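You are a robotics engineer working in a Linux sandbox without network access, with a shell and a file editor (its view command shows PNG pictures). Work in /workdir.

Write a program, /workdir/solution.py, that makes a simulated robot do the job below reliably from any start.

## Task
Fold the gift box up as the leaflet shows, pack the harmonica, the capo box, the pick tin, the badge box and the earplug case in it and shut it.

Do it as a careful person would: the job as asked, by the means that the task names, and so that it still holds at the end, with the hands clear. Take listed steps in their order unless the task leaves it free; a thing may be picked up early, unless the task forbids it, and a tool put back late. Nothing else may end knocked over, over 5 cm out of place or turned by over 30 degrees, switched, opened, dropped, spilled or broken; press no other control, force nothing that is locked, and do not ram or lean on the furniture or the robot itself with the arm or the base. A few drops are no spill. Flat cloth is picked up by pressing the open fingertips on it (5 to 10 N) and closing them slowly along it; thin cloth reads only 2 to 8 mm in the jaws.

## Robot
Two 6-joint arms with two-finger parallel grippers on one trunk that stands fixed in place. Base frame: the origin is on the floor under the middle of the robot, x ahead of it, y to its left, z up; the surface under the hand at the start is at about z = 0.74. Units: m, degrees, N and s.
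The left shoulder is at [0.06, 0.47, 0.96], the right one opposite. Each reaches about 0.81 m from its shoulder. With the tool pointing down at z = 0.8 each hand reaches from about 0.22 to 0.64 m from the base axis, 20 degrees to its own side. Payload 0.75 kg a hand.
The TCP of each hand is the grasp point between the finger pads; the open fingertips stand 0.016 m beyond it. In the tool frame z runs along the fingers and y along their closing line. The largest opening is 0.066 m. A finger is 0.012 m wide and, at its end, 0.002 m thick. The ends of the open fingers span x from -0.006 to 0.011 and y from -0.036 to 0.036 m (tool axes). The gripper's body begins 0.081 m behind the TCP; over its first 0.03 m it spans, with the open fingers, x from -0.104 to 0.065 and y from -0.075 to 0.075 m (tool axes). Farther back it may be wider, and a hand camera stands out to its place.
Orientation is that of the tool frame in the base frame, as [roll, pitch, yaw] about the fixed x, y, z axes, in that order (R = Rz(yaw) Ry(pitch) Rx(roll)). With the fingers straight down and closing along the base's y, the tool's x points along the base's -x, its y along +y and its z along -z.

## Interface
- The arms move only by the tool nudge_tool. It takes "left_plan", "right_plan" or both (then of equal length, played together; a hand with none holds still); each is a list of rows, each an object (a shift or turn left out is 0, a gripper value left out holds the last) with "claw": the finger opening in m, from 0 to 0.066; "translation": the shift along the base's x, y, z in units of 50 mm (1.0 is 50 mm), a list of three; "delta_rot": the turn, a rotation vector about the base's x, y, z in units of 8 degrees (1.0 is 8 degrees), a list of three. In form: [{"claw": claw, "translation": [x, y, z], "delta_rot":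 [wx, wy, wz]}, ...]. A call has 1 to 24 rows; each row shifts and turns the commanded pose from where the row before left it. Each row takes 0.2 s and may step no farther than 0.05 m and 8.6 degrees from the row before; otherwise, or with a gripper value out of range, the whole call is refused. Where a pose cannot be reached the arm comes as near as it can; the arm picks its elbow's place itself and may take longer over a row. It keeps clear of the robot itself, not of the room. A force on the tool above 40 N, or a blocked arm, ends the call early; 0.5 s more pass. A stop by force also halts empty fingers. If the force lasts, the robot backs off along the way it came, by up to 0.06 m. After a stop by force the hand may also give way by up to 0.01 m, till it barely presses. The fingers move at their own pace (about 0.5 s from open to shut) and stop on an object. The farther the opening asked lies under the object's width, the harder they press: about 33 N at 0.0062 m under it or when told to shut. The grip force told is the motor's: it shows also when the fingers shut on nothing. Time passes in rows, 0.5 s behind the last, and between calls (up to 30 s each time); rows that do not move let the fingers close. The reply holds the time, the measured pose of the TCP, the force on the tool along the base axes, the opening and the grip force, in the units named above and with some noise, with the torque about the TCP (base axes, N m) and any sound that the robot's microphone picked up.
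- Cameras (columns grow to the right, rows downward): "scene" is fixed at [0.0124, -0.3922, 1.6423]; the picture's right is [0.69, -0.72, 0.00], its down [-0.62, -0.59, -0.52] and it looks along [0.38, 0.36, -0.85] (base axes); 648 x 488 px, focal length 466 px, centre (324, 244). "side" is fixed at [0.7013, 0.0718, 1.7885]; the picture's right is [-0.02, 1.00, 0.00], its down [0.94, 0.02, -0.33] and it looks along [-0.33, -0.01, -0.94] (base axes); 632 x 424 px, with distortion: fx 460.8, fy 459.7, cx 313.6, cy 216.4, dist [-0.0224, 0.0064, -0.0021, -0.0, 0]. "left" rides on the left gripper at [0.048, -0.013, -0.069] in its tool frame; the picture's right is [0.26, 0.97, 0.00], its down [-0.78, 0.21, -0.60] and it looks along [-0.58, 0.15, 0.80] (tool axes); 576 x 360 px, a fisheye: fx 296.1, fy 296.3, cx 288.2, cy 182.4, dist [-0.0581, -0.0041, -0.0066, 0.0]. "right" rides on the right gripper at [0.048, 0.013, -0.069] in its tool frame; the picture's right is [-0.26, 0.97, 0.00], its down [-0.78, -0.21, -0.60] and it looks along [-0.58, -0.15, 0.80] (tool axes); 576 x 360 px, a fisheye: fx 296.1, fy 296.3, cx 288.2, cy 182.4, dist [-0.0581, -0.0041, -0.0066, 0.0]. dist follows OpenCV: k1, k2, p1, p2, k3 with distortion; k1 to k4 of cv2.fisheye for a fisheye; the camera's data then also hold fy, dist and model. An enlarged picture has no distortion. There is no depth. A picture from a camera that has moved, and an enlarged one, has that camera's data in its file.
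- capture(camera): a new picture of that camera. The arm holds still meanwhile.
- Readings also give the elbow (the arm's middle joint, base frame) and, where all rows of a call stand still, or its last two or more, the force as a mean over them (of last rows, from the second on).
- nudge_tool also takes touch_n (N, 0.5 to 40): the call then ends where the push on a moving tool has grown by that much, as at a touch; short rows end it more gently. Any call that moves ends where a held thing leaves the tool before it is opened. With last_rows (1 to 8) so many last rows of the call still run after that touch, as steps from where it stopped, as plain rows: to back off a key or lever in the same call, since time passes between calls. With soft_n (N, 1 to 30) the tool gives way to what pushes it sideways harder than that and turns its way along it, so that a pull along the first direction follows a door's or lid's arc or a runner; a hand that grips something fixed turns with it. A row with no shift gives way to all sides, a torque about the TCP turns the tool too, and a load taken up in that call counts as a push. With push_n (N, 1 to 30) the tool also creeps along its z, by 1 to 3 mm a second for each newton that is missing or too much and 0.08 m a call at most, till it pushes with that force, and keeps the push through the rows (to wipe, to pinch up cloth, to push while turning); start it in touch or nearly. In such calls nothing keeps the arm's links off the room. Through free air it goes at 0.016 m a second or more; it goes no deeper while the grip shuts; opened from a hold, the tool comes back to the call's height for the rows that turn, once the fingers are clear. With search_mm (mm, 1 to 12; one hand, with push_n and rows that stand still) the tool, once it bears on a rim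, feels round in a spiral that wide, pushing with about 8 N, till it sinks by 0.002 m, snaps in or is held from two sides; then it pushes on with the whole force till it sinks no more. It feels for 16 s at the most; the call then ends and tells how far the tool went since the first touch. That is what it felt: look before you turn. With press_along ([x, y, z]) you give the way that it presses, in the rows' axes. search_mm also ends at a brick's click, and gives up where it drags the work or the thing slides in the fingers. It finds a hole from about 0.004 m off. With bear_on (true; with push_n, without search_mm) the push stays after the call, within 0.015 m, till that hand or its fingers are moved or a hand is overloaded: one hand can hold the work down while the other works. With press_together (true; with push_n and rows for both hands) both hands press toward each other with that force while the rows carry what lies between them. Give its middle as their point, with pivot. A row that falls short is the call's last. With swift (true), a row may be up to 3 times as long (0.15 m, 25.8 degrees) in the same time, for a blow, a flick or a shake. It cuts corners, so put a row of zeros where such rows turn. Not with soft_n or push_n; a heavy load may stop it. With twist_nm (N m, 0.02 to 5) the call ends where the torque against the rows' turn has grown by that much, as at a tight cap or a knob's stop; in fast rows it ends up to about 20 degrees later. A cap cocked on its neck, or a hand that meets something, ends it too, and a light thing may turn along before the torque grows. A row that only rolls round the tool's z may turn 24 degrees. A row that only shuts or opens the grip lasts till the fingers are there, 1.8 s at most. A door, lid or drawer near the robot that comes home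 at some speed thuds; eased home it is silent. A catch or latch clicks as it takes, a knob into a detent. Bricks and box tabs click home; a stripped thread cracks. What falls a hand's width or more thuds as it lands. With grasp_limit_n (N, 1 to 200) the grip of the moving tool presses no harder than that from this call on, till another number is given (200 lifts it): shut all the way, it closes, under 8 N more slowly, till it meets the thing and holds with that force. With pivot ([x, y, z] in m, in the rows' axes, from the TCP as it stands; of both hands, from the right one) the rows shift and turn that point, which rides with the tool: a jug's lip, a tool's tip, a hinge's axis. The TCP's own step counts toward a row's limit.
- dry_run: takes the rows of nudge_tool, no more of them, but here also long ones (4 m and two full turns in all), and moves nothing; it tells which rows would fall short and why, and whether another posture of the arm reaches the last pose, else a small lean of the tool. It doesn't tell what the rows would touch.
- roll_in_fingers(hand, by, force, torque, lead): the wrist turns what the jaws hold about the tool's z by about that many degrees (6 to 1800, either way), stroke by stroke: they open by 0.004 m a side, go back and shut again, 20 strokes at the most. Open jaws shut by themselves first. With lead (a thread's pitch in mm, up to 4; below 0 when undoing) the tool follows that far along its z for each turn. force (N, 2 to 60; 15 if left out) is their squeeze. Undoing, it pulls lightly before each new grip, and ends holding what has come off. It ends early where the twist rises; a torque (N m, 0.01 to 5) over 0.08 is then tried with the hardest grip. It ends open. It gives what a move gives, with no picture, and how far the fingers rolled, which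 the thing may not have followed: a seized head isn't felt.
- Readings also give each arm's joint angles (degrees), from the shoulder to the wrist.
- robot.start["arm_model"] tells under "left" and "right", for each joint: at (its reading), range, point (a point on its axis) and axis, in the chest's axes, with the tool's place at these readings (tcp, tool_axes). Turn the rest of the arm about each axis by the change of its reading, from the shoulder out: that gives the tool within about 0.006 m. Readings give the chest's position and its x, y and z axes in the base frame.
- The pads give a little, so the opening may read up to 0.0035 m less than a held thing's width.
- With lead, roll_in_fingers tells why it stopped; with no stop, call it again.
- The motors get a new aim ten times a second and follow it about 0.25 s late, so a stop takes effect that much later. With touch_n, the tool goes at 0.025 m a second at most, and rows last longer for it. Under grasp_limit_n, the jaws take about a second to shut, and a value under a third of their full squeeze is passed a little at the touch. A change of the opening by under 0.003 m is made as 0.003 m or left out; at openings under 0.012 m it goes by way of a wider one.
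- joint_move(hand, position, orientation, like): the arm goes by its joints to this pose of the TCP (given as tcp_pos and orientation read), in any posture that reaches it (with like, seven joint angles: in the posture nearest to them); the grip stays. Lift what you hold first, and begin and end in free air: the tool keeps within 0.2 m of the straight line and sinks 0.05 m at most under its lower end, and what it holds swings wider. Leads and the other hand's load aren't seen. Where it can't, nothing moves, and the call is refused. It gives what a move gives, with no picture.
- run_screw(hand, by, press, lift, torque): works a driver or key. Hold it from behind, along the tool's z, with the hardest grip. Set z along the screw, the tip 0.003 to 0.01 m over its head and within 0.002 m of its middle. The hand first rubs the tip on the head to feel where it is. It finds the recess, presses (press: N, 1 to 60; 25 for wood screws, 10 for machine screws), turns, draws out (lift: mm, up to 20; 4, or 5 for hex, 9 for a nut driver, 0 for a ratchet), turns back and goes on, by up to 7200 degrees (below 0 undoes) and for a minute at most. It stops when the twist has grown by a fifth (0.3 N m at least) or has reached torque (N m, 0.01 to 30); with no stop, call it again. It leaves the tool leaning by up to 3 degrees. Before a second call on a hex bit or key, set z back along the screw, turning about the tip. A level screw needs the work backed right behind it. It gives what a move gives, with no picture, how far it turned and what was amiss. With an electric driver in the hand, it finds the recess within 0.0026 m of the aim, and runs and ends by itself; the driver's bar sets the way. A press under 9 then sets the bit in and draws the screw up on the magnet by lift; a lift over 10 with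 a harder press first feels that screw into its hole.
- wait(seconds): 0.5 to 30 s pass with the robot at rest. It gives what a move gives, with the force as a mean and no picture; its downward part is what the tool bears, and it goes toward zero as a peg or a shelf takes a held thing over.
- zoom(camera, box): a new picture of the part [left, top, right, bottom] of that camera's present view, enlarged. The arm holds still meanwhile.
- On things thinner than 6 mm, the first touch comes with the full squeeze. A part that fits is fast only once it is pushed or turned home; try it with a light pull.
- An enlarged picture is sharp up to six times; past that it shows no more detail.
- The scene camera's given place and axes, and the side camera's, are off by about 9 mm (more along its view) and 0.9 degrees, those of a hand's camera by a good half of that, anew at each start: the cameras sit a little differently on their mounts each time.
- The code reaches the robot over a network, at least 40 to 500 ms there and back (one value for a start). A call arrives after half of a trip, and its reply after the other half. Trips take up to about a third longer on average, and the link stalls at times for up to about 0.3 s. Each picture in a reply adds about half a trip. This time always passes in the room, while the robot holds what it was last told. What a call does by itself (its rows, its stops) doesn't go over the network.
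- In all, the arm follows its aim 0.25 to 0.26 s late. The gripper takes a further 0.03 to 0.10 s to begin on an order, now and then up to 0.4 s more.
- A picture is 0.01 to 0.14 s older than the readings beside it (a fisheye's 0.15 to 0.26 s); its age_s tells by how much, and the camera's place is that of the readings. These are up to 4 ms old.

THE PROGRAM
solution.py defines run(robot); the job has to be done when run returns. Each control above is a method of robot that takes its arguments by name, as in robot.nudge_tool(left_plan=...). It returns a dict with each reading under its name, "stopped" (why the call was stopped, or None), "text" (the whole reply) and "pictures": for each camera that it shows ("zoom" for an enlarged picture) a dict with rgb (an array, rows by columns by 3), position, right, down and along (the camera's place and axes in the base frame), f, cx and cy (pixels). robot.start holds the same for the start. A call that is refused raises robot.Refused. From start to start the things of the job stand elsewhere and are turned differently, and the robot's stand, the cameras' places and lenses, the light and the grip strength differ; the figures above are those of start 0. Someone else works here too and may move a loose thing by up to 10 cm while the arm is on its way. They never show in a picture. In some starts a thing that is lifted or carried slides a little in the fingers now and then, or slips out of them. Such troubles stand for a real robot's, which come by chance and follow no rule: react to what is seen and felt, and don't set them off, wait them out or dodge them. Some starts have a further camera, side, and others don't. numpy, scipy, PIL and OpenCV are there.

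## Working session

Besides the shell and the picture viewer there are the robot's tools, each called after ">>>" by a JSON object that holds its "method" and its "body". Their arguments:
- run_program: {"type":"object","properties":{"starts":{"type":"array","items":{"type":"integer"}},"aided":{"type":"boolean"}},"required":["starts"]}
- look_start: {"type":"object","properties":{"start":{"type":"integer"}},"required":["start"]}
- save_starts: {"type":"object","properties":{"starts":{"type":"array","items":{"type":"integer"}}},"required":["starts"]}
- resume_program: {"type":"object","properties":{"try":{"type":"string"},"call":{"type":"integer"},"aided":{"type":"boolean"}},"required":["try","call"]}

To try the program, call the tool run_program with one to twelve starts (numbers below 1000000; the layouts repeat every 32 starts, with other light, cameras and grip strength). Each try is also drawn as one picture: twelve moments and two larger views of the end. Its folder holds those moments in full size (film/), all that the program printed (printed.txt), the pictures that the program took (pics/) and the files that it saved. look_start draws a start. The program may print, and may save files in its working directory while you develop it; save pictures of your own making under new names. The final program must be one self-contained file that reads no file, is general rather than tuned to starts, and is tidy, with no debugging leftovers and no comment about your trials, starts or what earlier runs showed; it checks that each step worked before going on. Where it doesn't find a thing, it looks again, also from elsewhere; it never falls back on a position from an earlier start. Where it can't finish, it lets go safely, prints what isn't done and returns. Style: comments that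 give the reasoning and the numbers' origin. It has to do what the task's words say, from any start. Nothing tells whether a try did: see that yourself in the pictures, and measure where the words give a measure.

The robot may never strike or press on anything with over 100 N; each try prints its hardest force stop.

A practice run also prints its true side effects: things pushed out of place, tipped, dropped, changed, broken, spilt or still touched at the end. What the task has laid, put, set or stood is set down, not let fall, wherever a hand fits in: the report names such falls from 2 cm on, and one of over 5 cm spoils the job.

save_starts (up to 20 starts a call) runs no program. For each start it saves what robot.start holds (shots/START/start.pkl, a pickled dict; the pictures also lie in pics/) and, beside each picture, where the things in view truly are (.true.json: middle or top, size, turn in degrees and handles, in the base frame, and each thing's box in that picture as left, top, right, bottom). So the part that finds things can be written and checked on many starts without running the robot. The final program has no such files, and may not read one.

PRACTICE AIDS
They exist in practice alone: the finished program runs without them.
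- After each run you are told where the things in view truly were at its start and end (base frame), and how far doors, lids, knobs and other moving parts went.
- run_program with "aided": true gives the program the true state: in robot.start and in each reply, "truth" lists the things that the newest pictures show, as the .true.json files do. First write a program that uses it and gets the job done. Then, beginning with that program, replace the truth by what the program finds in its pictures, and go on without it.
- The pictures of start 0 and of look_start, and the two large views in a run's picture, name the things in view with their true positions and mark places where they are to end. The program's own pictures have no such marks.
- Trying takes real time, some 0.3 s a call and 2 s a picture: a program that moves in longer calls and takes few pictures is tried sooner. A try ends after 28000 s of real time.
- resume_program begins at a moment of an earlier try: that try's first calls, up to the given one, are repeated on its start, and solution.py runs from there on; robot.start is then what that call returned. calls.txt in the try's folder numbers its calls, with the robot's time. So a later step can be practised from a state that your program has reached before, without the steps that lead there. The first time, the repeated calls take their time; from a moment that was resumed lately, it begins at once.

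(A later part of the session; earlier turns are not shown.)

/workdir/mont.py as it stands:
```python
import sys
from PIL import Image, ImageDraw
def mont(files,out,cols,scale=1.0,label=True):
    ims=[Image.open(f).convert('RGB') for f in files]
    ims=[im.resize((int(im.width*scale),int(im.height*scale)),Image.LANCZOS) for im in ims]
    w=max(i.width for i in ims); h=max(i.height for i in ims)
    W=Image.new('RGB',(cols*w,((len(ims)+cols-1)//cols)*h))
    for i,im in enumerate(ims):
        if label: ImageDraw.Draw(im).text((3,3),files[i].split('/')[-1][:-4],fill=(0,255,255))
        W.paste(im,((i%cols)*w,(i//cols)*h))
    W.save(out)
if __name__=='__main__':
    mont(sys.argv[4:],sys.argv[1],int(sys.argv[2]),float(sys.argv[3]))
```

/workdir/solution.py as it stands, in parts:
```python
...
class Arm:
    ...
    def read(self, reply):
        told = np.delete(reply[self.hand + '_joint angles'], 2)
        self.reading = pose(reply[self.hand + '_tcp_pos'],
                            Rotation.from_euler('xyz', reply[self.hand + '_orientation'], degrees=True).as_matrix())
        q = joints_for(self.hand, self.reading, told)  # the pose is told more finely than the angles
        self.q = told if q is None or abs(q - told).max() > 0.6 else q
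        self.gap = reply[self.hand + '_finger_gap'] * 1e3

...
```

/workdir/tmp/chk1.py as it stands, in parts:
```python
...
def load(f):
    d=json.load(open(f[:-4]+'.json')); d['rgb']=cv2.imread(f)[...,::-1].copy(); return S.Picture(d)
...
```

```bash
cd /workdir && cat src/e_bench.py
```

```text
# ---------------------------------------------------------------------------------------------- working on the box

DOWN, AWAY, TO_LID, TO_FRONT = (0, 0, -1), (1, 0, 0), (0, 1, 0), (0, -1, 0)
PLATFORM = (0.17, 0.835)  # x and z of the upper front edge of the platform that the arms stand on


class Bench(Rig):
    """What all the steps share: where the box is, moves in its axes, looking at it, holding it and sliding it."""

    def __init__(self, robot):
        super().__init__(robot)
        self.box = self.front = self.rear = None  # the hands on the side of the front wall and of the lid
        self.wood = np.zeros(CELLS.shape[:2])  # votes for bare table, less those for anything else but card or fingers

    def note_table(self, picture):
        colour = picture.colour
        self.wood += from_above(picture, np.where(colour['wood'], 2, (colour['card'] | colour['dark']) - 1))

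    def other(self, arm):
        return self.rear if arm is self.front else self.front

    def vector(self, v):
        return self.box.T[:3, :3] @ np.asarray(v, float)

    def point(self, place):
        return apply(self.box.T, np.asarray(place) / 1e3)

    def local(self, point):
        return apply(inverse(self.box.T), point) * 1e3

    def tips(self, place, along, top, finger=None, gap=0):
        """The tool's pose with the tips at a place on the box, the fingers along a direction and the tool's -x (which
        its camera looks toward) near `top`. With `finger`, it is the finger on that side that is at the place."""
        z, x = unit(self.vector(along)), -self.vector(top)
        x = unit(x - z * (x @ z))
        y = np.cross(z, x)
        offset = 0 if finger is None else np.sign(y @ self.vector(finger)) * gap / 2e3
        return pose(self.point(place) - y * offset, np.array([x, y, z]).T)

    def outward(self, arm, place, lean):
        """A direction for the fingers that leans the wrist back toward its shoulder, which spares the arm's reach."""
        c, s = cos_sin(lean)
        return unit((place - self.local(SHOULDER[arm.hand])) * [1, 1, 0]) * s - UP * c

    def lifted(self, poses, height=0.0):
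        """The poses raised to this height at least, and so that the open gripper is 25 mm over card and platform;
        more over the lid, whose place adds up the errors of three creases."""
        card, hand = self.box.relief(), gripper(OPEN)
        card += 0.2 * np.maximum(card - TABLE - 0.06, 0)
        relief = np.where(CELLS[..., 0] < PLATFORM[0] + 0.02, PLATFORM[1], card)
        lifts = [max((relief[cells(points)] + 0.025 - points[:, 2]).max(), TABLE + height - T[2, 3], 0)
                 for T in poses for points in [apply(T, hand)]]
        return [pose(UP * max(lifts[max(i - 1, 0):i + 2])) @ T for i, T in enumerate(poses)]

    def route(self, arm, goal, height=0.06):
        """A joint path up, across and down to the goal. It goes down at half speed, since a stop comes 0.25 s late."""
        poses = self.lifted([arm.at(q) for q in (arm.aim, *arm.swing(goal, 0.035))], height)
        rows = int(apart(poses[-1], goal)[0] / 0.02) + 1
        return arm.line(poses + [blend(poses[-1], goal, (i + 1) / rows) for i in range(rows)], step=0.04, angle=10)

    def go(self, arm, goal, claw=None, height=0.06):
        if arm.force.any():
            self.rise(arm, 0.02)
        if claw is not None and abs(arm.gap - claw) > 2:
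            self.claw(arm, claw)
        self.move(arm, self.route(arm, goal, height), free=True)

    def parked(self, arm):
        side = SIDE[arm.hand]
        return pose([0.27, 0.40 * side, 0.98], pointing(-18 * side, 0))

    def at_work(self, *arms):
        return [arm for arm in arms if apart(arm.goal(), self.parked(arm))[0] > 0.012]

    def park(self, *arms):
        if paths := {arm: self.route(arm, self.parked(arm), 0.12) for arm in self.at_work(*arms)}:
            self.play(paths, free=True)

    def rise(self, arm, by=0.03):
        """Stops pressing and goes straight up."""
        self.line(arm, pose(UP * by) @ arm.goal(), step=0.01, force=np.zeros(3))

    def back_off(self, arm):
        """Frees a hand wherever it is: it eases its push, lets go and draws back along its fingers, then up. Its
        command may be unknown, and is taken anew from where each of these moves ends."""
        def draw_back(by):
            arm.sure = False
            self.line(arm, arm.goal() @ pose(-UP * by), step=0.01, free=True)

        for action in (lambda: self.push(arm, 0, 2), lambda: arm.gap > 1.2 and self.claw(arm, arm.gap + 22),
                       lambda: draw_back(0.02), lambda: draw_back(0.025), lambda: self.rise(arm, 0.04)):
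            try:
                action()
            except Trouble:
                continue

    def attempt(self, what, arm, action, done, tries=3):
        """Repeats the action till the check passes."""
        for _ in range(tries):
            try:
                action()
            except Trouble as trouble:
                print(f'{what}: {trouble}')
                self.back_off(arm)
            if done():
                return
            print(f'{what}: not done yet')
        raise Trouble(f'could not {what}')

    def locate(self, arm, *names, picture=None, within=0):
        """Corrects the box's pose and the named creases from where the hand is; tells whether the picture fitted."""
        box, share = fit_box(self.box, picture or self.view(arm), names, arm.now()[:3, 3], within)
        if share > 0.6:
            self.box = box
        return share > 0.6

    def look(self, arm, y, *names, top=None):
        """Looks at the box from over its middle line. If that picture does not fit, the box may have been moved, so
        the hand looks from higher up and the search widens."""
        top, back = top or (TO_LID if arm is self.front else TO_FRONT), -1 if arm is self.front else 1
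        for place, within in (((0, y, 130), 0), ((-50, y + 40 * back, 190), 120), ((20, y + 70 * back, 220), 180)):
            leans = (self.tips(place, self.outward(arm, place, lean), top) for lean in range(0, 41, 5))
            self.go(arm, next((T for T in leans if arm.stretch(T) < EASY_STRETCH - 0.02), self.parked(arm)), OPEN)
            if self.locate(arm, *names, within=within):
                return
        raise Trouble('lost sight of the box')

    def hold(self, arm, place, along, newtons):
        """Presses the box on the table with the shut fingertips."""
        self.go(arm, self.tips(place + UP * 12, along, AWAY), claw=0)
        self.line(arm, self.tips(place + UP * 2, along, AWAY), step=0.005)
        arm.contact = np.zeros(3)
        self.push(arm, newtons)

    def slide(self, target, arm):
        """Brings the box to a pose, and then leaves it to one arm. Both hands press on it, since their fingertips grip
        the card better than the table does. The farther apart they stand, the better they turn it, so each takes the
        outermost panel that still lies flat."""
        def drag():
            start, held, angle = self.box.T, {}, self.box.angle
            for hand, y in ((self.rear, 295 if angle['flap'] < 8 else 225),
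                            (self.front, -165 if angle['inner'] < 8 else -100 if angle['front'] < 8 else -5)):
                aside = np.clip((0.4 - self.point((0, y, 0))[0]) * 1e3, -40, 40)  # keeps the gripper off the platform
                spot = np.array([aside * (abs(y) > 150), y, 0])
                for lean in range(0, 41, 4):
                    along = self.outward(hand, spot, lean)
                    held[hand] = inverse(start) @ self.tips(spot + UP * 2, along, AWAY)
                    if max(hand.stretch(T @ held[hand]) for T in (start, target)) < EASY_STRETCH - 0.012:
                        break
                self.hold(hand, spot, along, 6)
            ways, pulls = {hand: ((target - start) @ T)[:3, 3] for hand, T in held.items()}, {}
            for hand, way in ways.items():
                # The table's friction, about 0.7 of the push, would bend the arm back by a centimetre. An arm that
                # stretches out also loses some 7 N of its push to the friction in its joints.
                stretching = way[:2] @ unit((hand.goal()[:3, 3] - SHOULDER[hand.hand])[:2]) / 0.015
                pulls[hand] = 4.5 * way / max(np.linalg.norm(way), 0.012) - (6 + 7 * np.clip(stretching, 0, 1)) * UP
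            shares = np.linspace(0, 1, 5 + int(max(map(np.linalg.norm, ways.values())) / 0.008))[1:]
            for part in (shares[:2], shares[2:]):
                self.play({hand: hand.line([blend(start, target, share) @ T for share in part], 1, 90)
                           for hand, T in held.items()}, force=pulls)
            self.play({hand: [hand.aim] * 2 for hand in held}, force=dict.fromkeys(held, -5 * UP))
            self.box.T = target

        def there():
            distance, angle = apart(self.box.T, target)
            return distance < 0.011 and angle < 3.5

        def seen_there():
            for hand in self.arms.values():
                self.rise(hand, 0.02)
            self.park(self.other(arm))
            self.look(arm, -130 if arm is self.front else 180)
            return there()

        if not there():
            self.attempt('slide the box', arm, drag, seen_there, tries=6)

    # ---- finding the blank and calibrating on it

    def find_box(self):
        """Finds the flat blank; a true match scores over 0.55."""
        cameras = list(self.robot.start['pictures'])
        pictures = [Picture(self.robot.start['pictures'][name], self.gains[name]) for name in cameras]
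        for arm in (None, *self.arms.values()):
            if arm:
                self.park(*self.arms.values())
                self.move(arm, arm.swing(pose([0.3, 0.12 * SIDE[arm.hand], 1.03], pointing(0, 0))), free=True)
                self.wait(0.5)
                pictures = [self.capture(name) for name in cameras]
            self.box, quality = find_blank(pictures)
            if quality > 0.5:
                hands = [self.arms['right'], self.arms['left']]
                self.front, self.rear = hands if self.box.T[1, 1] > 0 else hands[::-1]
                return
        raise Trouble('the flat box is not to be seen')

    def calibrate_arms(self):
        """The readings are out by millimetres and degrees, more than the folds allow. Each hand photographs the blank
        from poses that vary all its joints; its own fingers in those pictures tell where their tips are."""
        reference, shots, views, from_tips = Box(self.box.T), [], [], {}
        told = {hand: arm.camera for hand, arm in self.arms.items()}
        middle = self.point((0, 65, 0))
        self.park(*self.arms.values())
        for hand, arm in self.arms.items():
            side, pictures, count = SIDE[hand], [], len(shots)
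            # from the blank's middle: x, y toward the arm, height; lean, sideways lean, spin. The last four are spares.
            for dx, dy, z, lean, aside, spin in (
                    (-0.03, 0.22, 0.19, 0, 0, 0), (-0.05, 0.10, 0.12, 10, 0, -70), (0.03, 0.12, 0.08, 15, 0, 80),
                    (-0.02, 0.10, 0.08, 15, 25, 20), (-0.08, 0.04, 0.08, 15, -25, -20), (-0.12, 0.16, 0.06, -8, 0, 10),
                    (0.0, 0.08, 0.12, 25, 0, -120), (-0.06, 0.15, 0.14, 5, 15, -30), (-0.1, 0.1, 0.1, 10, -15, 50),
                    (-0.02, 0.14, 0.16, 10, 0, 110), (-0.08, 0.18, 0.12, 0, 0, 30)):
                if len(pictures) >= 7 and len(shots) - count >= 6:
                    break
                place = np.array([np.clip(middle[0] + dx, 0.27, 0.46), middle[1] + dy * side, TABLE + z])
                facing = turn(UP * heading(place - SHOULDER[hand])) @ turn([aside * side, 0, 0])
                poses = (pose(place, facing @ pointing(0, lean + more, spin * side)) for more in range(0, 45, 5))
                goal = next((T for T in poses if arm.stretch(T) < 0.58 and arm.joints(T) is not None), None)
                if goal is None:
                    continue
                self.move(arm, arm.swing(goal), free=True)
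                pictures.append(self.view(arm))
                views.append((arm, arm.q, pictures[-1]))
                pictures[-1].T = reference.T @ inverse(self.box.T) @ pictures[-1].T
                if shot := camera_from_blank(pictures[-1], reference):
                    shots.append((hand, arm.q, *shot))
                    self.box.T, found = calibrate(shots, reference, told)
                    for other in self.arms.values():
                        other.zero, other.camera = found[other.hand]
            self.park(arm)
            # The fingertips' middle lies 4 mm along the tool's x from the TCP.
            from_tips[hand], share = camera_from_fingers(pictures, arm.gap / 1e3, pose([-0.004, 0, -TIPS]) @ told[hand])
            if len(shots) - count < 4 or share < 0.5:
                raise Trouble(f'could not calibrate the {hand} arm')
        for hand, arm in self.arms.items():
            arm.tool = arm.camera @ inverse(from_tips[hand])
        for arm, q, picture in views:
            picture.T = forward(arm.hand, q + arm.zero) @ arm.camera
            self.note_table(picture)
```

```bash
cd /workdir && p=runs/089_start227/pics; python3 mont.py tmp/a.png 3 1.0 $p/956_right.png $p/960_right.png $p/971_right.png $p/984_left.png $p/997_left.png $p/1009_left.png
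```

```text
(no output)
```

View /workdir/tmp/a.png

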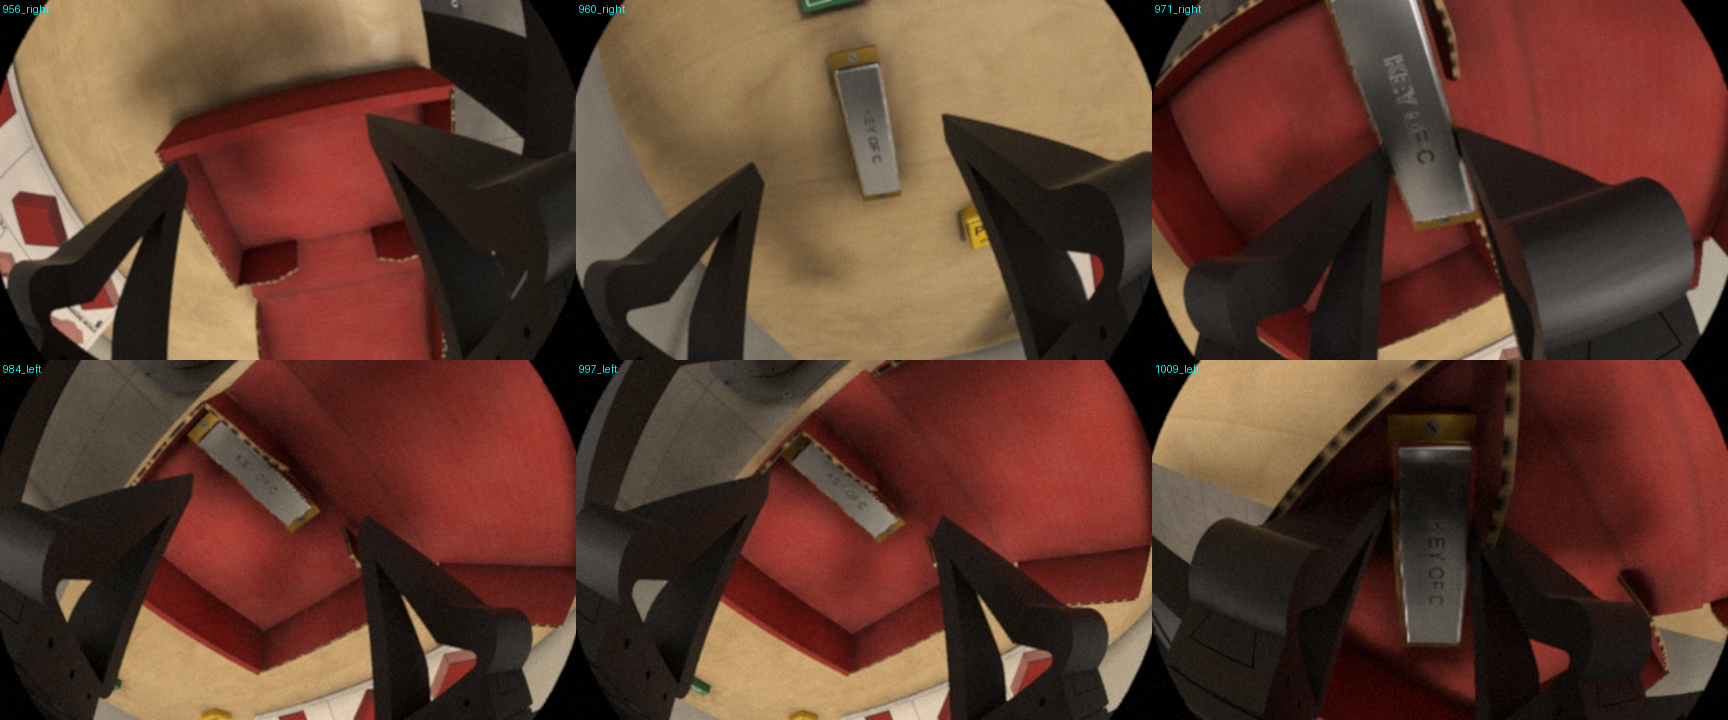

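```bash
cd /workdir && cat dev/hook.py; ls runs | sed 's/_start.*//' | uniq -c | tail -25 | tr '\n' ';'
```

```text
# ================================================================================================ development hook
import pickle, io, sys, traceback
np.set_printoptions(precision=1, suppress=True, linewidth=200)
RESUME = None
QUIET = False


class Spy:
    def __init__(s, robot):
        s.robot, s.start, s.Refused, s.n, s.truth, s.log, s.said = robot, robot.start, robot.Refused, 0, {}, [], {}
        s.note(robot.start)

    def note(s, r):
        for t in r.get('truth', []):
            s.truth[t['name']] = dict(t, n=s.n)

    def __getattr__(s, name):
        def call(**kw):
            r = getattr(s.robot, name)(**kw)
            s.n += 1
            s.note(r)
            odd = [l[:330 if 'reach' in l else 60] for l in r['text'].split('\n') if l and not l.startswith(('left_', 'right_', 'time', 'chest', 'taken', 'left joints', 'right joints')) and 'times; it has' not in l and 'stops so far' not in l]
            if odd:
                print(s.n, '!!', odd)
            f, stack = sys._getframe(1), []
            while f:
                if f.f_code.co_name not in ('call', 'play', 'move', 'wrapped', '<lambda>', 'attempt'):
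                    stack.append(f'{f.f_code.co_name}:{f.f_lineno}')
                if f.f_code.co_name == 'run': break
                f = f.f_back
            s.log.append(dict(n=s.n, name=name, stack=stack[:-1], time=r.get('time'), text=odd, truth=r.get('truth'), F={h: r.get(h + '_contact_force') for h in SIDE}))
            return r
        return call


def dump(job):
    class P(pickle.Pickler):
        def persistent_id(s, o):
            if o is job.robot: return 'robot'
            if isinstance(o, type) and globals().get(o.__name__) is o and o.__name__ in ('Job', 'Arm', 'Box', 'Thing'): return o.__name__
    f = io.BytesIO(); P(f).dump((job, job.robot.n, job.robot.truth)); import zlib; return zlib.compress(f.getvalue(), 1)


def load(data, spy):
    import zlib
    class U(pickle.Unpickler):
        def persistent_load(s, o): return spy if o == 'robot' else globals()[o]
    job, spy.n, spy.truth = U(io.BytesIO(zlib.decompress(data))).load()
    return job


def true_angles(spy, fresh=True):
    swap = {'left': 'near', 'right': 'far'}
    if abs(spy.truth.get('gift box', {}).get('yaw', 0)) > 90: swap = {'left': 'far', 'right': 'near'}
    out = {}
    for n, t in spy.truth.items():
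        if 'now' in t and (t['n'] == spy.n or not fresh):
            w = [swap.get(x, x) for x in n[9:].split() if x != 'wall']
            out[' '.join(x for x in w if x != 'lid' or len(w) == 1)] = t['now']
    return out


def spy_on():
    call0, fit0, find0 = Rig.call, fit_box, find_thing

    def call(self, name, **kw):
        try:
            return call0(self, name, **kw)
        finally:
            L = self.robot.log
            if L and 'arms' not in L[-1] and getattr(self, 'box', None):
                L[-1]['arms'] = {h: dict(at=self.local(a.now()[:3, 3]), err=(a.now() - a.goal())[:3, 3] * 1e3, gap=a.gap, force=a.force, q=a.q, T=a.now(), cam=forward(h, a.q + a.zero) @ a.camera) for h, a in self.arms.items()}
                L[-1]['box'] = (self.box.T, dict(self.box.angle)); L[-1]['hands'] = [k[:-5] for k in kw if k.endswith('_plan')]; L[-1]['angles'] = true_angles(self.robot)
    Rig.call = call

    def fit(box, picture, names, anchor, within=0):
        b, share = fit0(box, picture, names, anchor, within); t = SPY.truth.get('gift box'); A = true_angles(SPY, False)
        off = '' if not t else f"off {(b.T[:2, 3] - t['centre'][:2]) * 1e3} {(heading(b.T[:, 1]) - 90 - t['yaw'] + 180) % 360 - 180:.1f}"
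        SPY.log[-1]['fit'] = f"fit {share:.2f} moved {(b.T - box.T)[:2, 3] * 1e3} {off} " + ' '.join(f"{n}:{b.angle[n]:.0f}" + (f'({A[n]:.0f})' if n in A else '') for n in names)
        if share <= 0.6: print(SPY.n, SPY.log[-1]['fit'])
        return b, share

    def find(picture, guesses, *a, **k):
        name = guesses[0].name
        thing, q = find0(picture, guesses, *a, **k); t = SPY.truth.get(name)
        off = '' if not t else f"off {(thing.xy - t['centre'][:2]) * 1e3} {(thing.yaw - t['yaw'] + 90) % 180 - 90:.0f}"
        SPY.log[-1]['fit'] = SPY.log[-1].get('fit', '') + f" | {name} {q:.2f} " + (f"{thing.xy * 1e3} {off}" if q > 0.3 else '')
        return thing, q
    globals().update(fit_box=fit, find_thing=find)


def run(robot):
    global SPY
    SPY = spy = Spy(robot); spy_on(); states = {}
    if RESUME:
        saved = pickle.load(open(f'/workdir/runs/{RESUME[0]}/states.pkl', 'rb')); first = RESUME[1]
        job = load(saved[first][1], spy)
        if type(robot).__name__ == 'Mock': robot.adopt(job)
    else:
        job, first = Job(spy), 0
    if type(robot).__name__ == 'Mock': robot.job = job
    try:
        for i, (what, step) in enumerate(job.steps()):
            if first <= i < (RESUME[2] if RESUME and len(RESUME) > 2 else globals().get('LAST', 99)):
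                states[i] = (spy.n, dump(job)); QUIET or print(f'[{i}@{spy.n}]', end=' ')
                step()
        states[i + 1] = (spy.n, dump(job))
        print('DONE', spy.n)
    except Trouble as e:
        print('TROUBLE', what, spy.n, e)
    except Exception:
        print(traceback.format_exc()[-900:])
    finally:
        pickle.dump(states, open('states.pkl', 'wb')); pickle.dump(spy.log, open('log.pkl', 'wb'))
      1 060;      1 061;      1 062;      1 063;      1 064;      1 065;      2 066;      4 067;      2 068;      1 069;      8 070;     12 071;      1 072;     12 073;     12 074;     12 075;     12 076;      1 077;      1 078;      1 079;     12 080;      3 081;     12 082;      3 088;     12 089;
```

```bash
cd /workdir && cat src/b_motion.py; grep -n "def gripper" -A28 src/a_geometry.py
```

```text
# ------------------------------------------------------------------------------------------------------------ motion

OPEN = 66  # mm
TIPS = 0.016  # the fingertips' distance beyond the TCP
EASY_STRETCH = 0.56  # with the wrist farther from the shoulder, joint friction reads nearly as the 40 N force stop

# How each soft joint trails its command, from its readings at rest: degrees per N m of the arm's weight, degrees of
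# play, and degrees per N m of a push at the tool. The first two are only first guesses and are learnt on the way.
SAG = np.array([0, 0.17, 0.08, 0.9, 0.5, 0])
PLAY = np.array([0.21, 1.1, 0.54, 0.12, 0.37, 0.26])
GIVE = np.array([0.33, 0.17, 0.17, 0.7, 0.7, 3.0])

# Points on the gripper's rail, its two cameras and its motor, in tool axes from the fingertips (mm), and their spans.
PARTS = [((-22, 22), range(-75, 76, 25), (-97, -127)), ((-104, -75, -45), (-22, 22), (-104, -151)),
         ((40, 65), (-30, 0, 30), (-78, -116)), ((-35, 35), (-35, 35), (-150, -186))]
BODY = np.array([point for part in PARTS for point in product(*part)]) / 1e3
SPANS = np.array([[(min(values), max(values)) for values in part] for part in PARTS]) / 1e3


def body_clearance(T, points):
    """About how far the nearest of the points is from the gripper's body; below 0 it is inside."""
    points = apply(inverse(T), points)[:, None]
    return np.maximum(SPANS[..., 0] - points, points - SPANS[..., 1]).max(2).min(initial=1)


def finger_point(side, outer, back, gap, edge):
    """A point of a finger in tool axes from the tips (mm), `back` behind them. The tip is 10 by 1.9 mm, and the
    slopes are those of its four faces as the hand camera shows them."""
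    x = 5 + 0.18 * back if edge > 0 else -5 - 0.376 * back
    return np.array([x, side * (gap / 2 + (1.9 + 0.47 * back if outer else 0.106 * back)), -back])


def gripper(gap):
    """Points all over the gripper at this opening."""
    fingers = [finger_point(side, outer, back, gap, edge)
               for side, outer, back, edge in product((1, -1), (0, 1), range(0, 61, 6), (1, -1))]
    return np.r_[np.array(fingers) / 1e3, BODY]


class Arm:
    """An arm's readings and calibration, and the commands that bring its fingertips where they are wanted."""

    def __init__(self, hand, start):
        self.hand = hand
        self.read(start)
        self.zero = np.zeros(6)  # the joints' zero errors
        self.tool = pose(UP * TIPS)  # the point midway between the fingertips, from the TCP
        self.camera = inverse(self.reading) @ Picture(start['pictures'][hand]).T
        self.aim = self.q.copy()  # the joint readings that the last move aimed at
        self.ordered = self.q - SAG * gravity(hand, self.q)
        self.command = forward(hand, self.ordered)
        self.sure = True  # whether the command above is known to be the robot's
        self.way = np.zeros(6)  # the side of its play that each joint lies on, -1 to 1
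        self.lag = np.stack([np.zeros(6), SAG, -PLAY], 1)
        self.doubt = np.array([np.diag([0.3, 0.3 * sag, 0.3 * play]) ** 2 for sag, play in zip(SAG, PLAY)])
        self.leftover = np.zeros((3, 6))
        self.force, self.contact = np.zeros(3), np.zeros(3)  # the push that is kept up, and where on the tool

    def read(self, reply):
        told = np.delete(reply[self.hand + '_joint angles'], 2)
        self.reading = pose(reply[self.hand + '_tcp_pos'],
                            Rotation.from_euler('xyz', reply[self.hand + '_orientation'], degrees=True).as_matrix())
        q = joints_for(self.hand, self.reading, told)  # the pose is told more finely than the angles
        self.q = told if q is None or abs(q - told).max() > 0.6 else q
        self.gap = reply[self.hand + '_finger_gap'] * 1e3

    def restart(self):
        """After a stop, or a row that fell short, the robot commands about what keeps the hand where it is."""
        self.aim, self.ordered = self.q.copy(), self.q - (self.lag * self.causes(self.q)).sum(1)
        self.command, self.force, self.sure = forward(self.hand, self.ordered), np.zeros(3), False

    def at(self, q):
        return forward(self.hand, q + self.zero) @ self.tool

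    def now(self):
        return self.at(self.q)

    def goal(self):
        return self.at(self.aim)

    def stretch(self, T):
        return np.linalg.norm(apply(T @ inverse(self.tool), -UP * HAND) - SHOULDER[self.hand])

    def joints(self, T, near=None):
        q = joints_for(self.hand, T @ inverse(self.tool), None if near is None else near + self.zero)
        return q - self.zero if q is not None and ((q - self.zero > LOWEST) & (q - self.zero < HIGHEST)).all() else None

    def solve(self, T, near=None):
        q = self.joints(T, near)
        if q is None:
            raise Trouble(f'the {self.hand} hand cannot reach {T[:3, 3].round(3)}')
        return q

    def line(self, goals, step=0.03, angle=7):
        """A joint path along straight lines through the goals."""
        path = [self.aim]
        for goal in goals:
            T = self.at(path[-1])
            count = max(1, int(np.ceil(max(np.divide(apart(T, goal), (step, angle))) - 1e-6)))
            for i in range(count):
                path.append(self.solve(blend(T, goal, (i + 1) / count), path[-1]))
        return path[1:]

    def swing(self, goal, step=0.04):
        """A joint path that takes the tips straight to the goal and lets the wrist turn the way its limits allow."""
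        start, end = self.aim, self.solve(goal)
        poses = [self.at(q) for q in np.linspace(start, end, 9)]
        count = 8 * max(max(np.divide(apart(a, b), (step, 7.5))) for a, b in zip(poses, poses[1:]))
        count = int(max(count, abs(end - start).max() / 12)) + 1
        path = []
        for share in np.arange(1, count + 1) / count:
            q = start + (end - start) * share
            T = pose(poses[0][:3, 3] + (goal - poses[0])[:3, 3] * share, self.at(q)[:3, :3])
            straight = self.joints(T, q)
            path.append(q if straight is None or abs(straight - q).max() > 40 else straight)
        return path

    def causes(self, q):
        return np.stack([np.ones(6), gravity(self.hand, q), self.way], 1)

    def order(self, q, force):
        """Aims at the readings q: orders the joints beyond them by their lag and by what the push will bend them."""
        self.way, self.aim = np.clip(self.way + (q - self.aim) / 0.12, -1, 1), q
        if force[2] < -5:
            self.way[1] = 1  # a push down takes up the shoulder's play
        _, axes, points = chain(self.hand, q)
        load = (axes * np.cross(apply(self.at(q), self.contact) - points, force)).sum(1)
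        error, way, where = self.leftover  # what the model missed at the last stop still holds near there
        near = np.exp(-(((q - where) / [15, 15, 15, 50, 50, 50]) ** 2).sum()) * np.clip(way * self.way, 0, 1)
        self.ordered = q - (self.lag * self.causes(q)).sum(1) - error * near + GIVE * load
        return forward(self.hand, self.ordered)

    def learn(self):
        """Updates each joint's lag by recursive least squares from where it came to rest in free air."""
        causes = self.causes(self.q)
        if not self.sure:
            self.ordered = self.q - (self.lag * causes).sum(1)
            self.command, self.sure = forward(self.hand, self.ordered), True
        for j, error in enumerate(self.q - self.ordered - (self.lag * causes).sum(1)):
            self.doubt[j][0, 0] += 0.01 ** 2
            gain = self.doubt[j] @ causes[j] / (causes[j] @ self.doubt[j] @ causes[j] + 0.25 ** 2)
            self.lag[j] += gain * error
            self.doubt[j] -= np.outer(gain, causes[j] @ self.doubt[j])
        self.leftover = np.array([self.q - self.ordered - (self.lag * causes).sum(1), self.way, self.q])


class Rig:
    """Both arms, and the calls to the robot."""

    def __init__(self, robot):
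        self.robot = robot
        self.arms = {hand: Arm(hand, robot.start) for hand in SIDE}
        self.gains = {camera: white_balance(Picture(data)) for camera, data in robot.start['pictures'].items()}
        self.clicks = 0

    def call(self, name, **arguments):
        try:
            reply = getattr(self.robot, name)(**arguments)
        except self.robot.Refused as refusal:
            for arm in self.arms.values():
                arm.aim = arm.q.copy()
            raise Trouble(str(refusal)) from None
        if 'left_tcp_pos' in reply:
            for arm in self.arms.values():
                arm.read(reply)
        self.clicks += sum(line.count('click') for line in reply['text'].split('\n') if line.startswith('heard'))
        if reply.get('stopped'):
            # A stop resets both hands' commands, so a hand that was only holding the box has to press anew.
            holding = {arm: (arm.aim, arm.force) for hand, arm in self.arms.items() if arm.force.any()
                       and f'({hand} hand)' not in reply['stopped'] and hand + '_plan' not in arguments}
            for arm in self.arms.values():
                arm.restart()
            for arm, (q, force) in holding.items():
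                self.play({arm: [q] * 3}, force={arm: force})
        return reply

    def play(self, paths, claw=None, force=None, free=False, **options):
        """Plays joint paths together. `claw` gives openings in mm (one, or one a row) and `force` the push that is to
        have built up by the end. After a move through free air the arms learn their lag."""
        count = max(map(len, paths.values()))
        paths = {arm: np.array([arm.aim, *path]) for arm, path in paths.items()}
        forces = {arm: np.linspace(arm.force, (force or {}).get(arm, arm.force), count + 1) for arm in paths}
        plans = {arm: [] for arm in paths}
        for i in range(1, count + 1):
            goals = {}
            for arm, path in paths.items():
                q = np.array([np.interp(i / count, np.linspace(0, 1, len(path)), joint) for joint in path.T])
                arm.force = forces[arm][i]
                goals[arm] = arm.order(q, arm.force)
            split = int(max(max(np.divide(apart(arm.command, T), (0.049, 8.4))) for arm, T in goals.items())) + 1
            for arm, T in goals.items():
                row = {'translation': ((T - arm.command)[:3, 3] / 0.05 / split).tolist(),
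                       'delta_rot': (turn_vector(T[:3, :3] @ arm.command[:3, :3].T) / 8 / split).tolist()}
                opening = (claw or {}).get(arm)
                if opening is not None:
                    row['claw'] = float(np.clip(opening[i - 1] if np.ndim(opening) else opening, 0, OPEN) / 1e3)
                plans[arm] += [row] * split
                arm.command = T
        for i in range(0, max(map(len, plans.values())), 24):
            reply = self.call('nudge_tool', **{arm.hand + '_plan': plan[i:i + 24] for arm, plan in plans.items()},
                              **options)
            if reply['stopped']:
                raise Trouble(reply['stopped'])
            if 'out of reach' in reply['text']:
                for arm in paths:
                    arm.restart()
                raise Trouble('a pose is out of reach')
        for arm in paths:
            if free and not arm.force.any():
                arm.learn()

    def move(self, arm, path, claw=None, force=None, free=False):
        self.play({arm: path}, {arm: claw}, None if force is None else {arm: force}, free)

    def line(self, arm, *goals, step=0.03, angle=7, **more):
        self.move(arm, arm.line(goals, step, angle), **more)

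    def push(self, arm, newtons, rows=3):
        """Presses down where the hand is."""
        self.move(arm, [arm.aim] * rows, force=-newtons * UP)

    def settle(self, arm):
        """Takes up what is left of the lag after a move through free air."""
        for _ in range(2):
            if apart(arm.now(), arm.goal())[0] > 0.0015:
                short = arm.aim - arm.q
                arm.way = np.where(abs(short) > 0.15, np.sign(short), arm.way)
                self.move(arm, [arm.aim], free=True)

    def claw(self, arm, opening, limit=200):
        row = {'claw': float(np.clip(opening, 0, OPEN) / 1e3)}
        self.call('nudge_tool', **{arm.hand + '_plan': [row]}, grasp_limit_n=limit)

    def wait(self, seconds):
        self.call('wait', seconds=seconds)

    def capture(self, camera):
        return Picture(self.call('capture', camera=camera)['pictures'][camera], self.gains[camera])

    def view(self, arm):
        """A hand camera's picture with its calibrated pose. The picture is up to 0.26 s old, hence the pause."""
        self.wait(0.5)
        if not arm.force.any():
            arm.learn()
        picture = self.capture(arm.hand)
        picture.T = forward(arm.hand, arm.q + arm.zero) @ arm.camera
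        return picture
```

```bash
cd /workdir && cat > tmp/repick.py <<'E'
import glob,pickle,numpy as np,re,sys
np.set_printoptions(precision=0,suppress=True,linewidth=200)
PL={'harmonica': (-29, 50), 'capo box': (-36, 8), 'pick tin': (49, -26),'badge box': (-30, -38), 'earplug case': (56, 33)}
offs={k:[] for k in PL}; n=0
for f in sorted(glob.glob('runs/0[789]*/log.pkl')):
    L=pickle.load(open(f,'rb')); packed=False; last=None; rep=[]
    for e in L:
        st=' '.join(e['stack'])
        if 'pack:' not in st: continue
        packed=True
        m=re.findall(r'\| ([a-z ]+) (\d\.\d\d) \[\s*(-?[\d.]+)\s+(-?[\d.]+)\s*\]',e.get('fit',''))
        if m and 'box' in e:
            name,q,x,y=m[-1]; T=e['box'][0]; p=(np.linalg.inv(T)@[float(x)/1e3,float(y)/1e3,0.74,1])[:2]*1e3
            last=(name,p)
            if abs(p).max()<100 and float(q)>0.45: offs[name].append(p-PL[name])
        if e['stack'][0].startswith('claw') and e['stack'][1].startswith('carry') and 'arms' in e:
            a=e['arms'][e['hands'][0]]
            if abs(a['at'][:2]).max()<100 and a['at'][2]<45 and last and abs(last[1]).max()<100 and (not rep or rep[-1][0]!=last[0] or (rep[-1][1]!=last[1]).any()): rep.append(last)
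    n+=packed
    if rep: print(f[5:-8],[(a,b-PL[a]) for a,b in rep])
print(n)
for k,v in offs.items():
    v=np.array(v); print(k,len(v),np.median(v,0),np.percentile(v,[5,95],axis=0).T.tolist().__repr__()[:0],np.percentile(v,[3,97],axis=0).T.ravel())
E
python3 tmp/repick.py
```

```text
077_start139 [('earplug case', array([-60.,  44.]))]
66
harmonica 64 [ -0. -88.]  [ -6.   6. -93.  -0.]
capo box 64 [ 1. 30.]  [-4. 78. -2. 37.]
pick tin 64 [ 1. 52.]  [-4.  6. -2. 61.]
badge box 63 [ 1. 36.]  [-10.   9.  -1.  75.]
earplug case 128 [-28.   2.]  [-81.   6. -64.  46.]
```

```bash
cd /workdir && grep -h "^PLACES" runs/07[0-9]*/solution.py runs/08*/solution.py | uniq -c; python3 - <<'E'
import re
s=open('/workdir/tmp/repick.py').read()
s=s.replace("    L=pickle.load","    src=open(f[:-7]+'solution.py').read(); PL={k:v[:2] for k,v in eval(re.search(r'PLACES = (\\{.*?\\})',src,re.S)[1]).items()}\n    L=pickle.load")
open('/workdir/tmp/repick.py','w').write(s)
E
python3 tmp/repick.py
```

```text
      8 PLACES = {'harmonica': (-31, -42, 15), 'capo box': (40, 41, -13), 'pick tin': (52, -13, 0),
     24 PLACES = {'harmonica': (-29, -42, 15), 'capo box': (-36, 42, -13), 'pick tin': (49, 31, -6),
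     12 PLACES = {'harmonica': (-29, -41, 15), 'capo box': (-36, 44, -14), 'pick tin': (49, 31, -6),
     69 PLACES = {'harmonica': (-29, 50, -14), 'capo box': (-36, 8, 0), 'pick tin': (49, -26, 6),
077_start139 [('earplug case', array([-60.,  44.]))]
66
harmonica 64 [0. 1.]  [-4.  6. -6.  6.]
capo box 64 [ 1. -1.]  [-4.  5. -6.  4.]
pick tin 64 [1. 0.]  [-4.  6. -4.  5.]
badge box 63 [2. 1.]  [-3. 11. -6.  6.]
earplug case 128 [-1.  4.]  [-77.   6.  -4.  46.]
```

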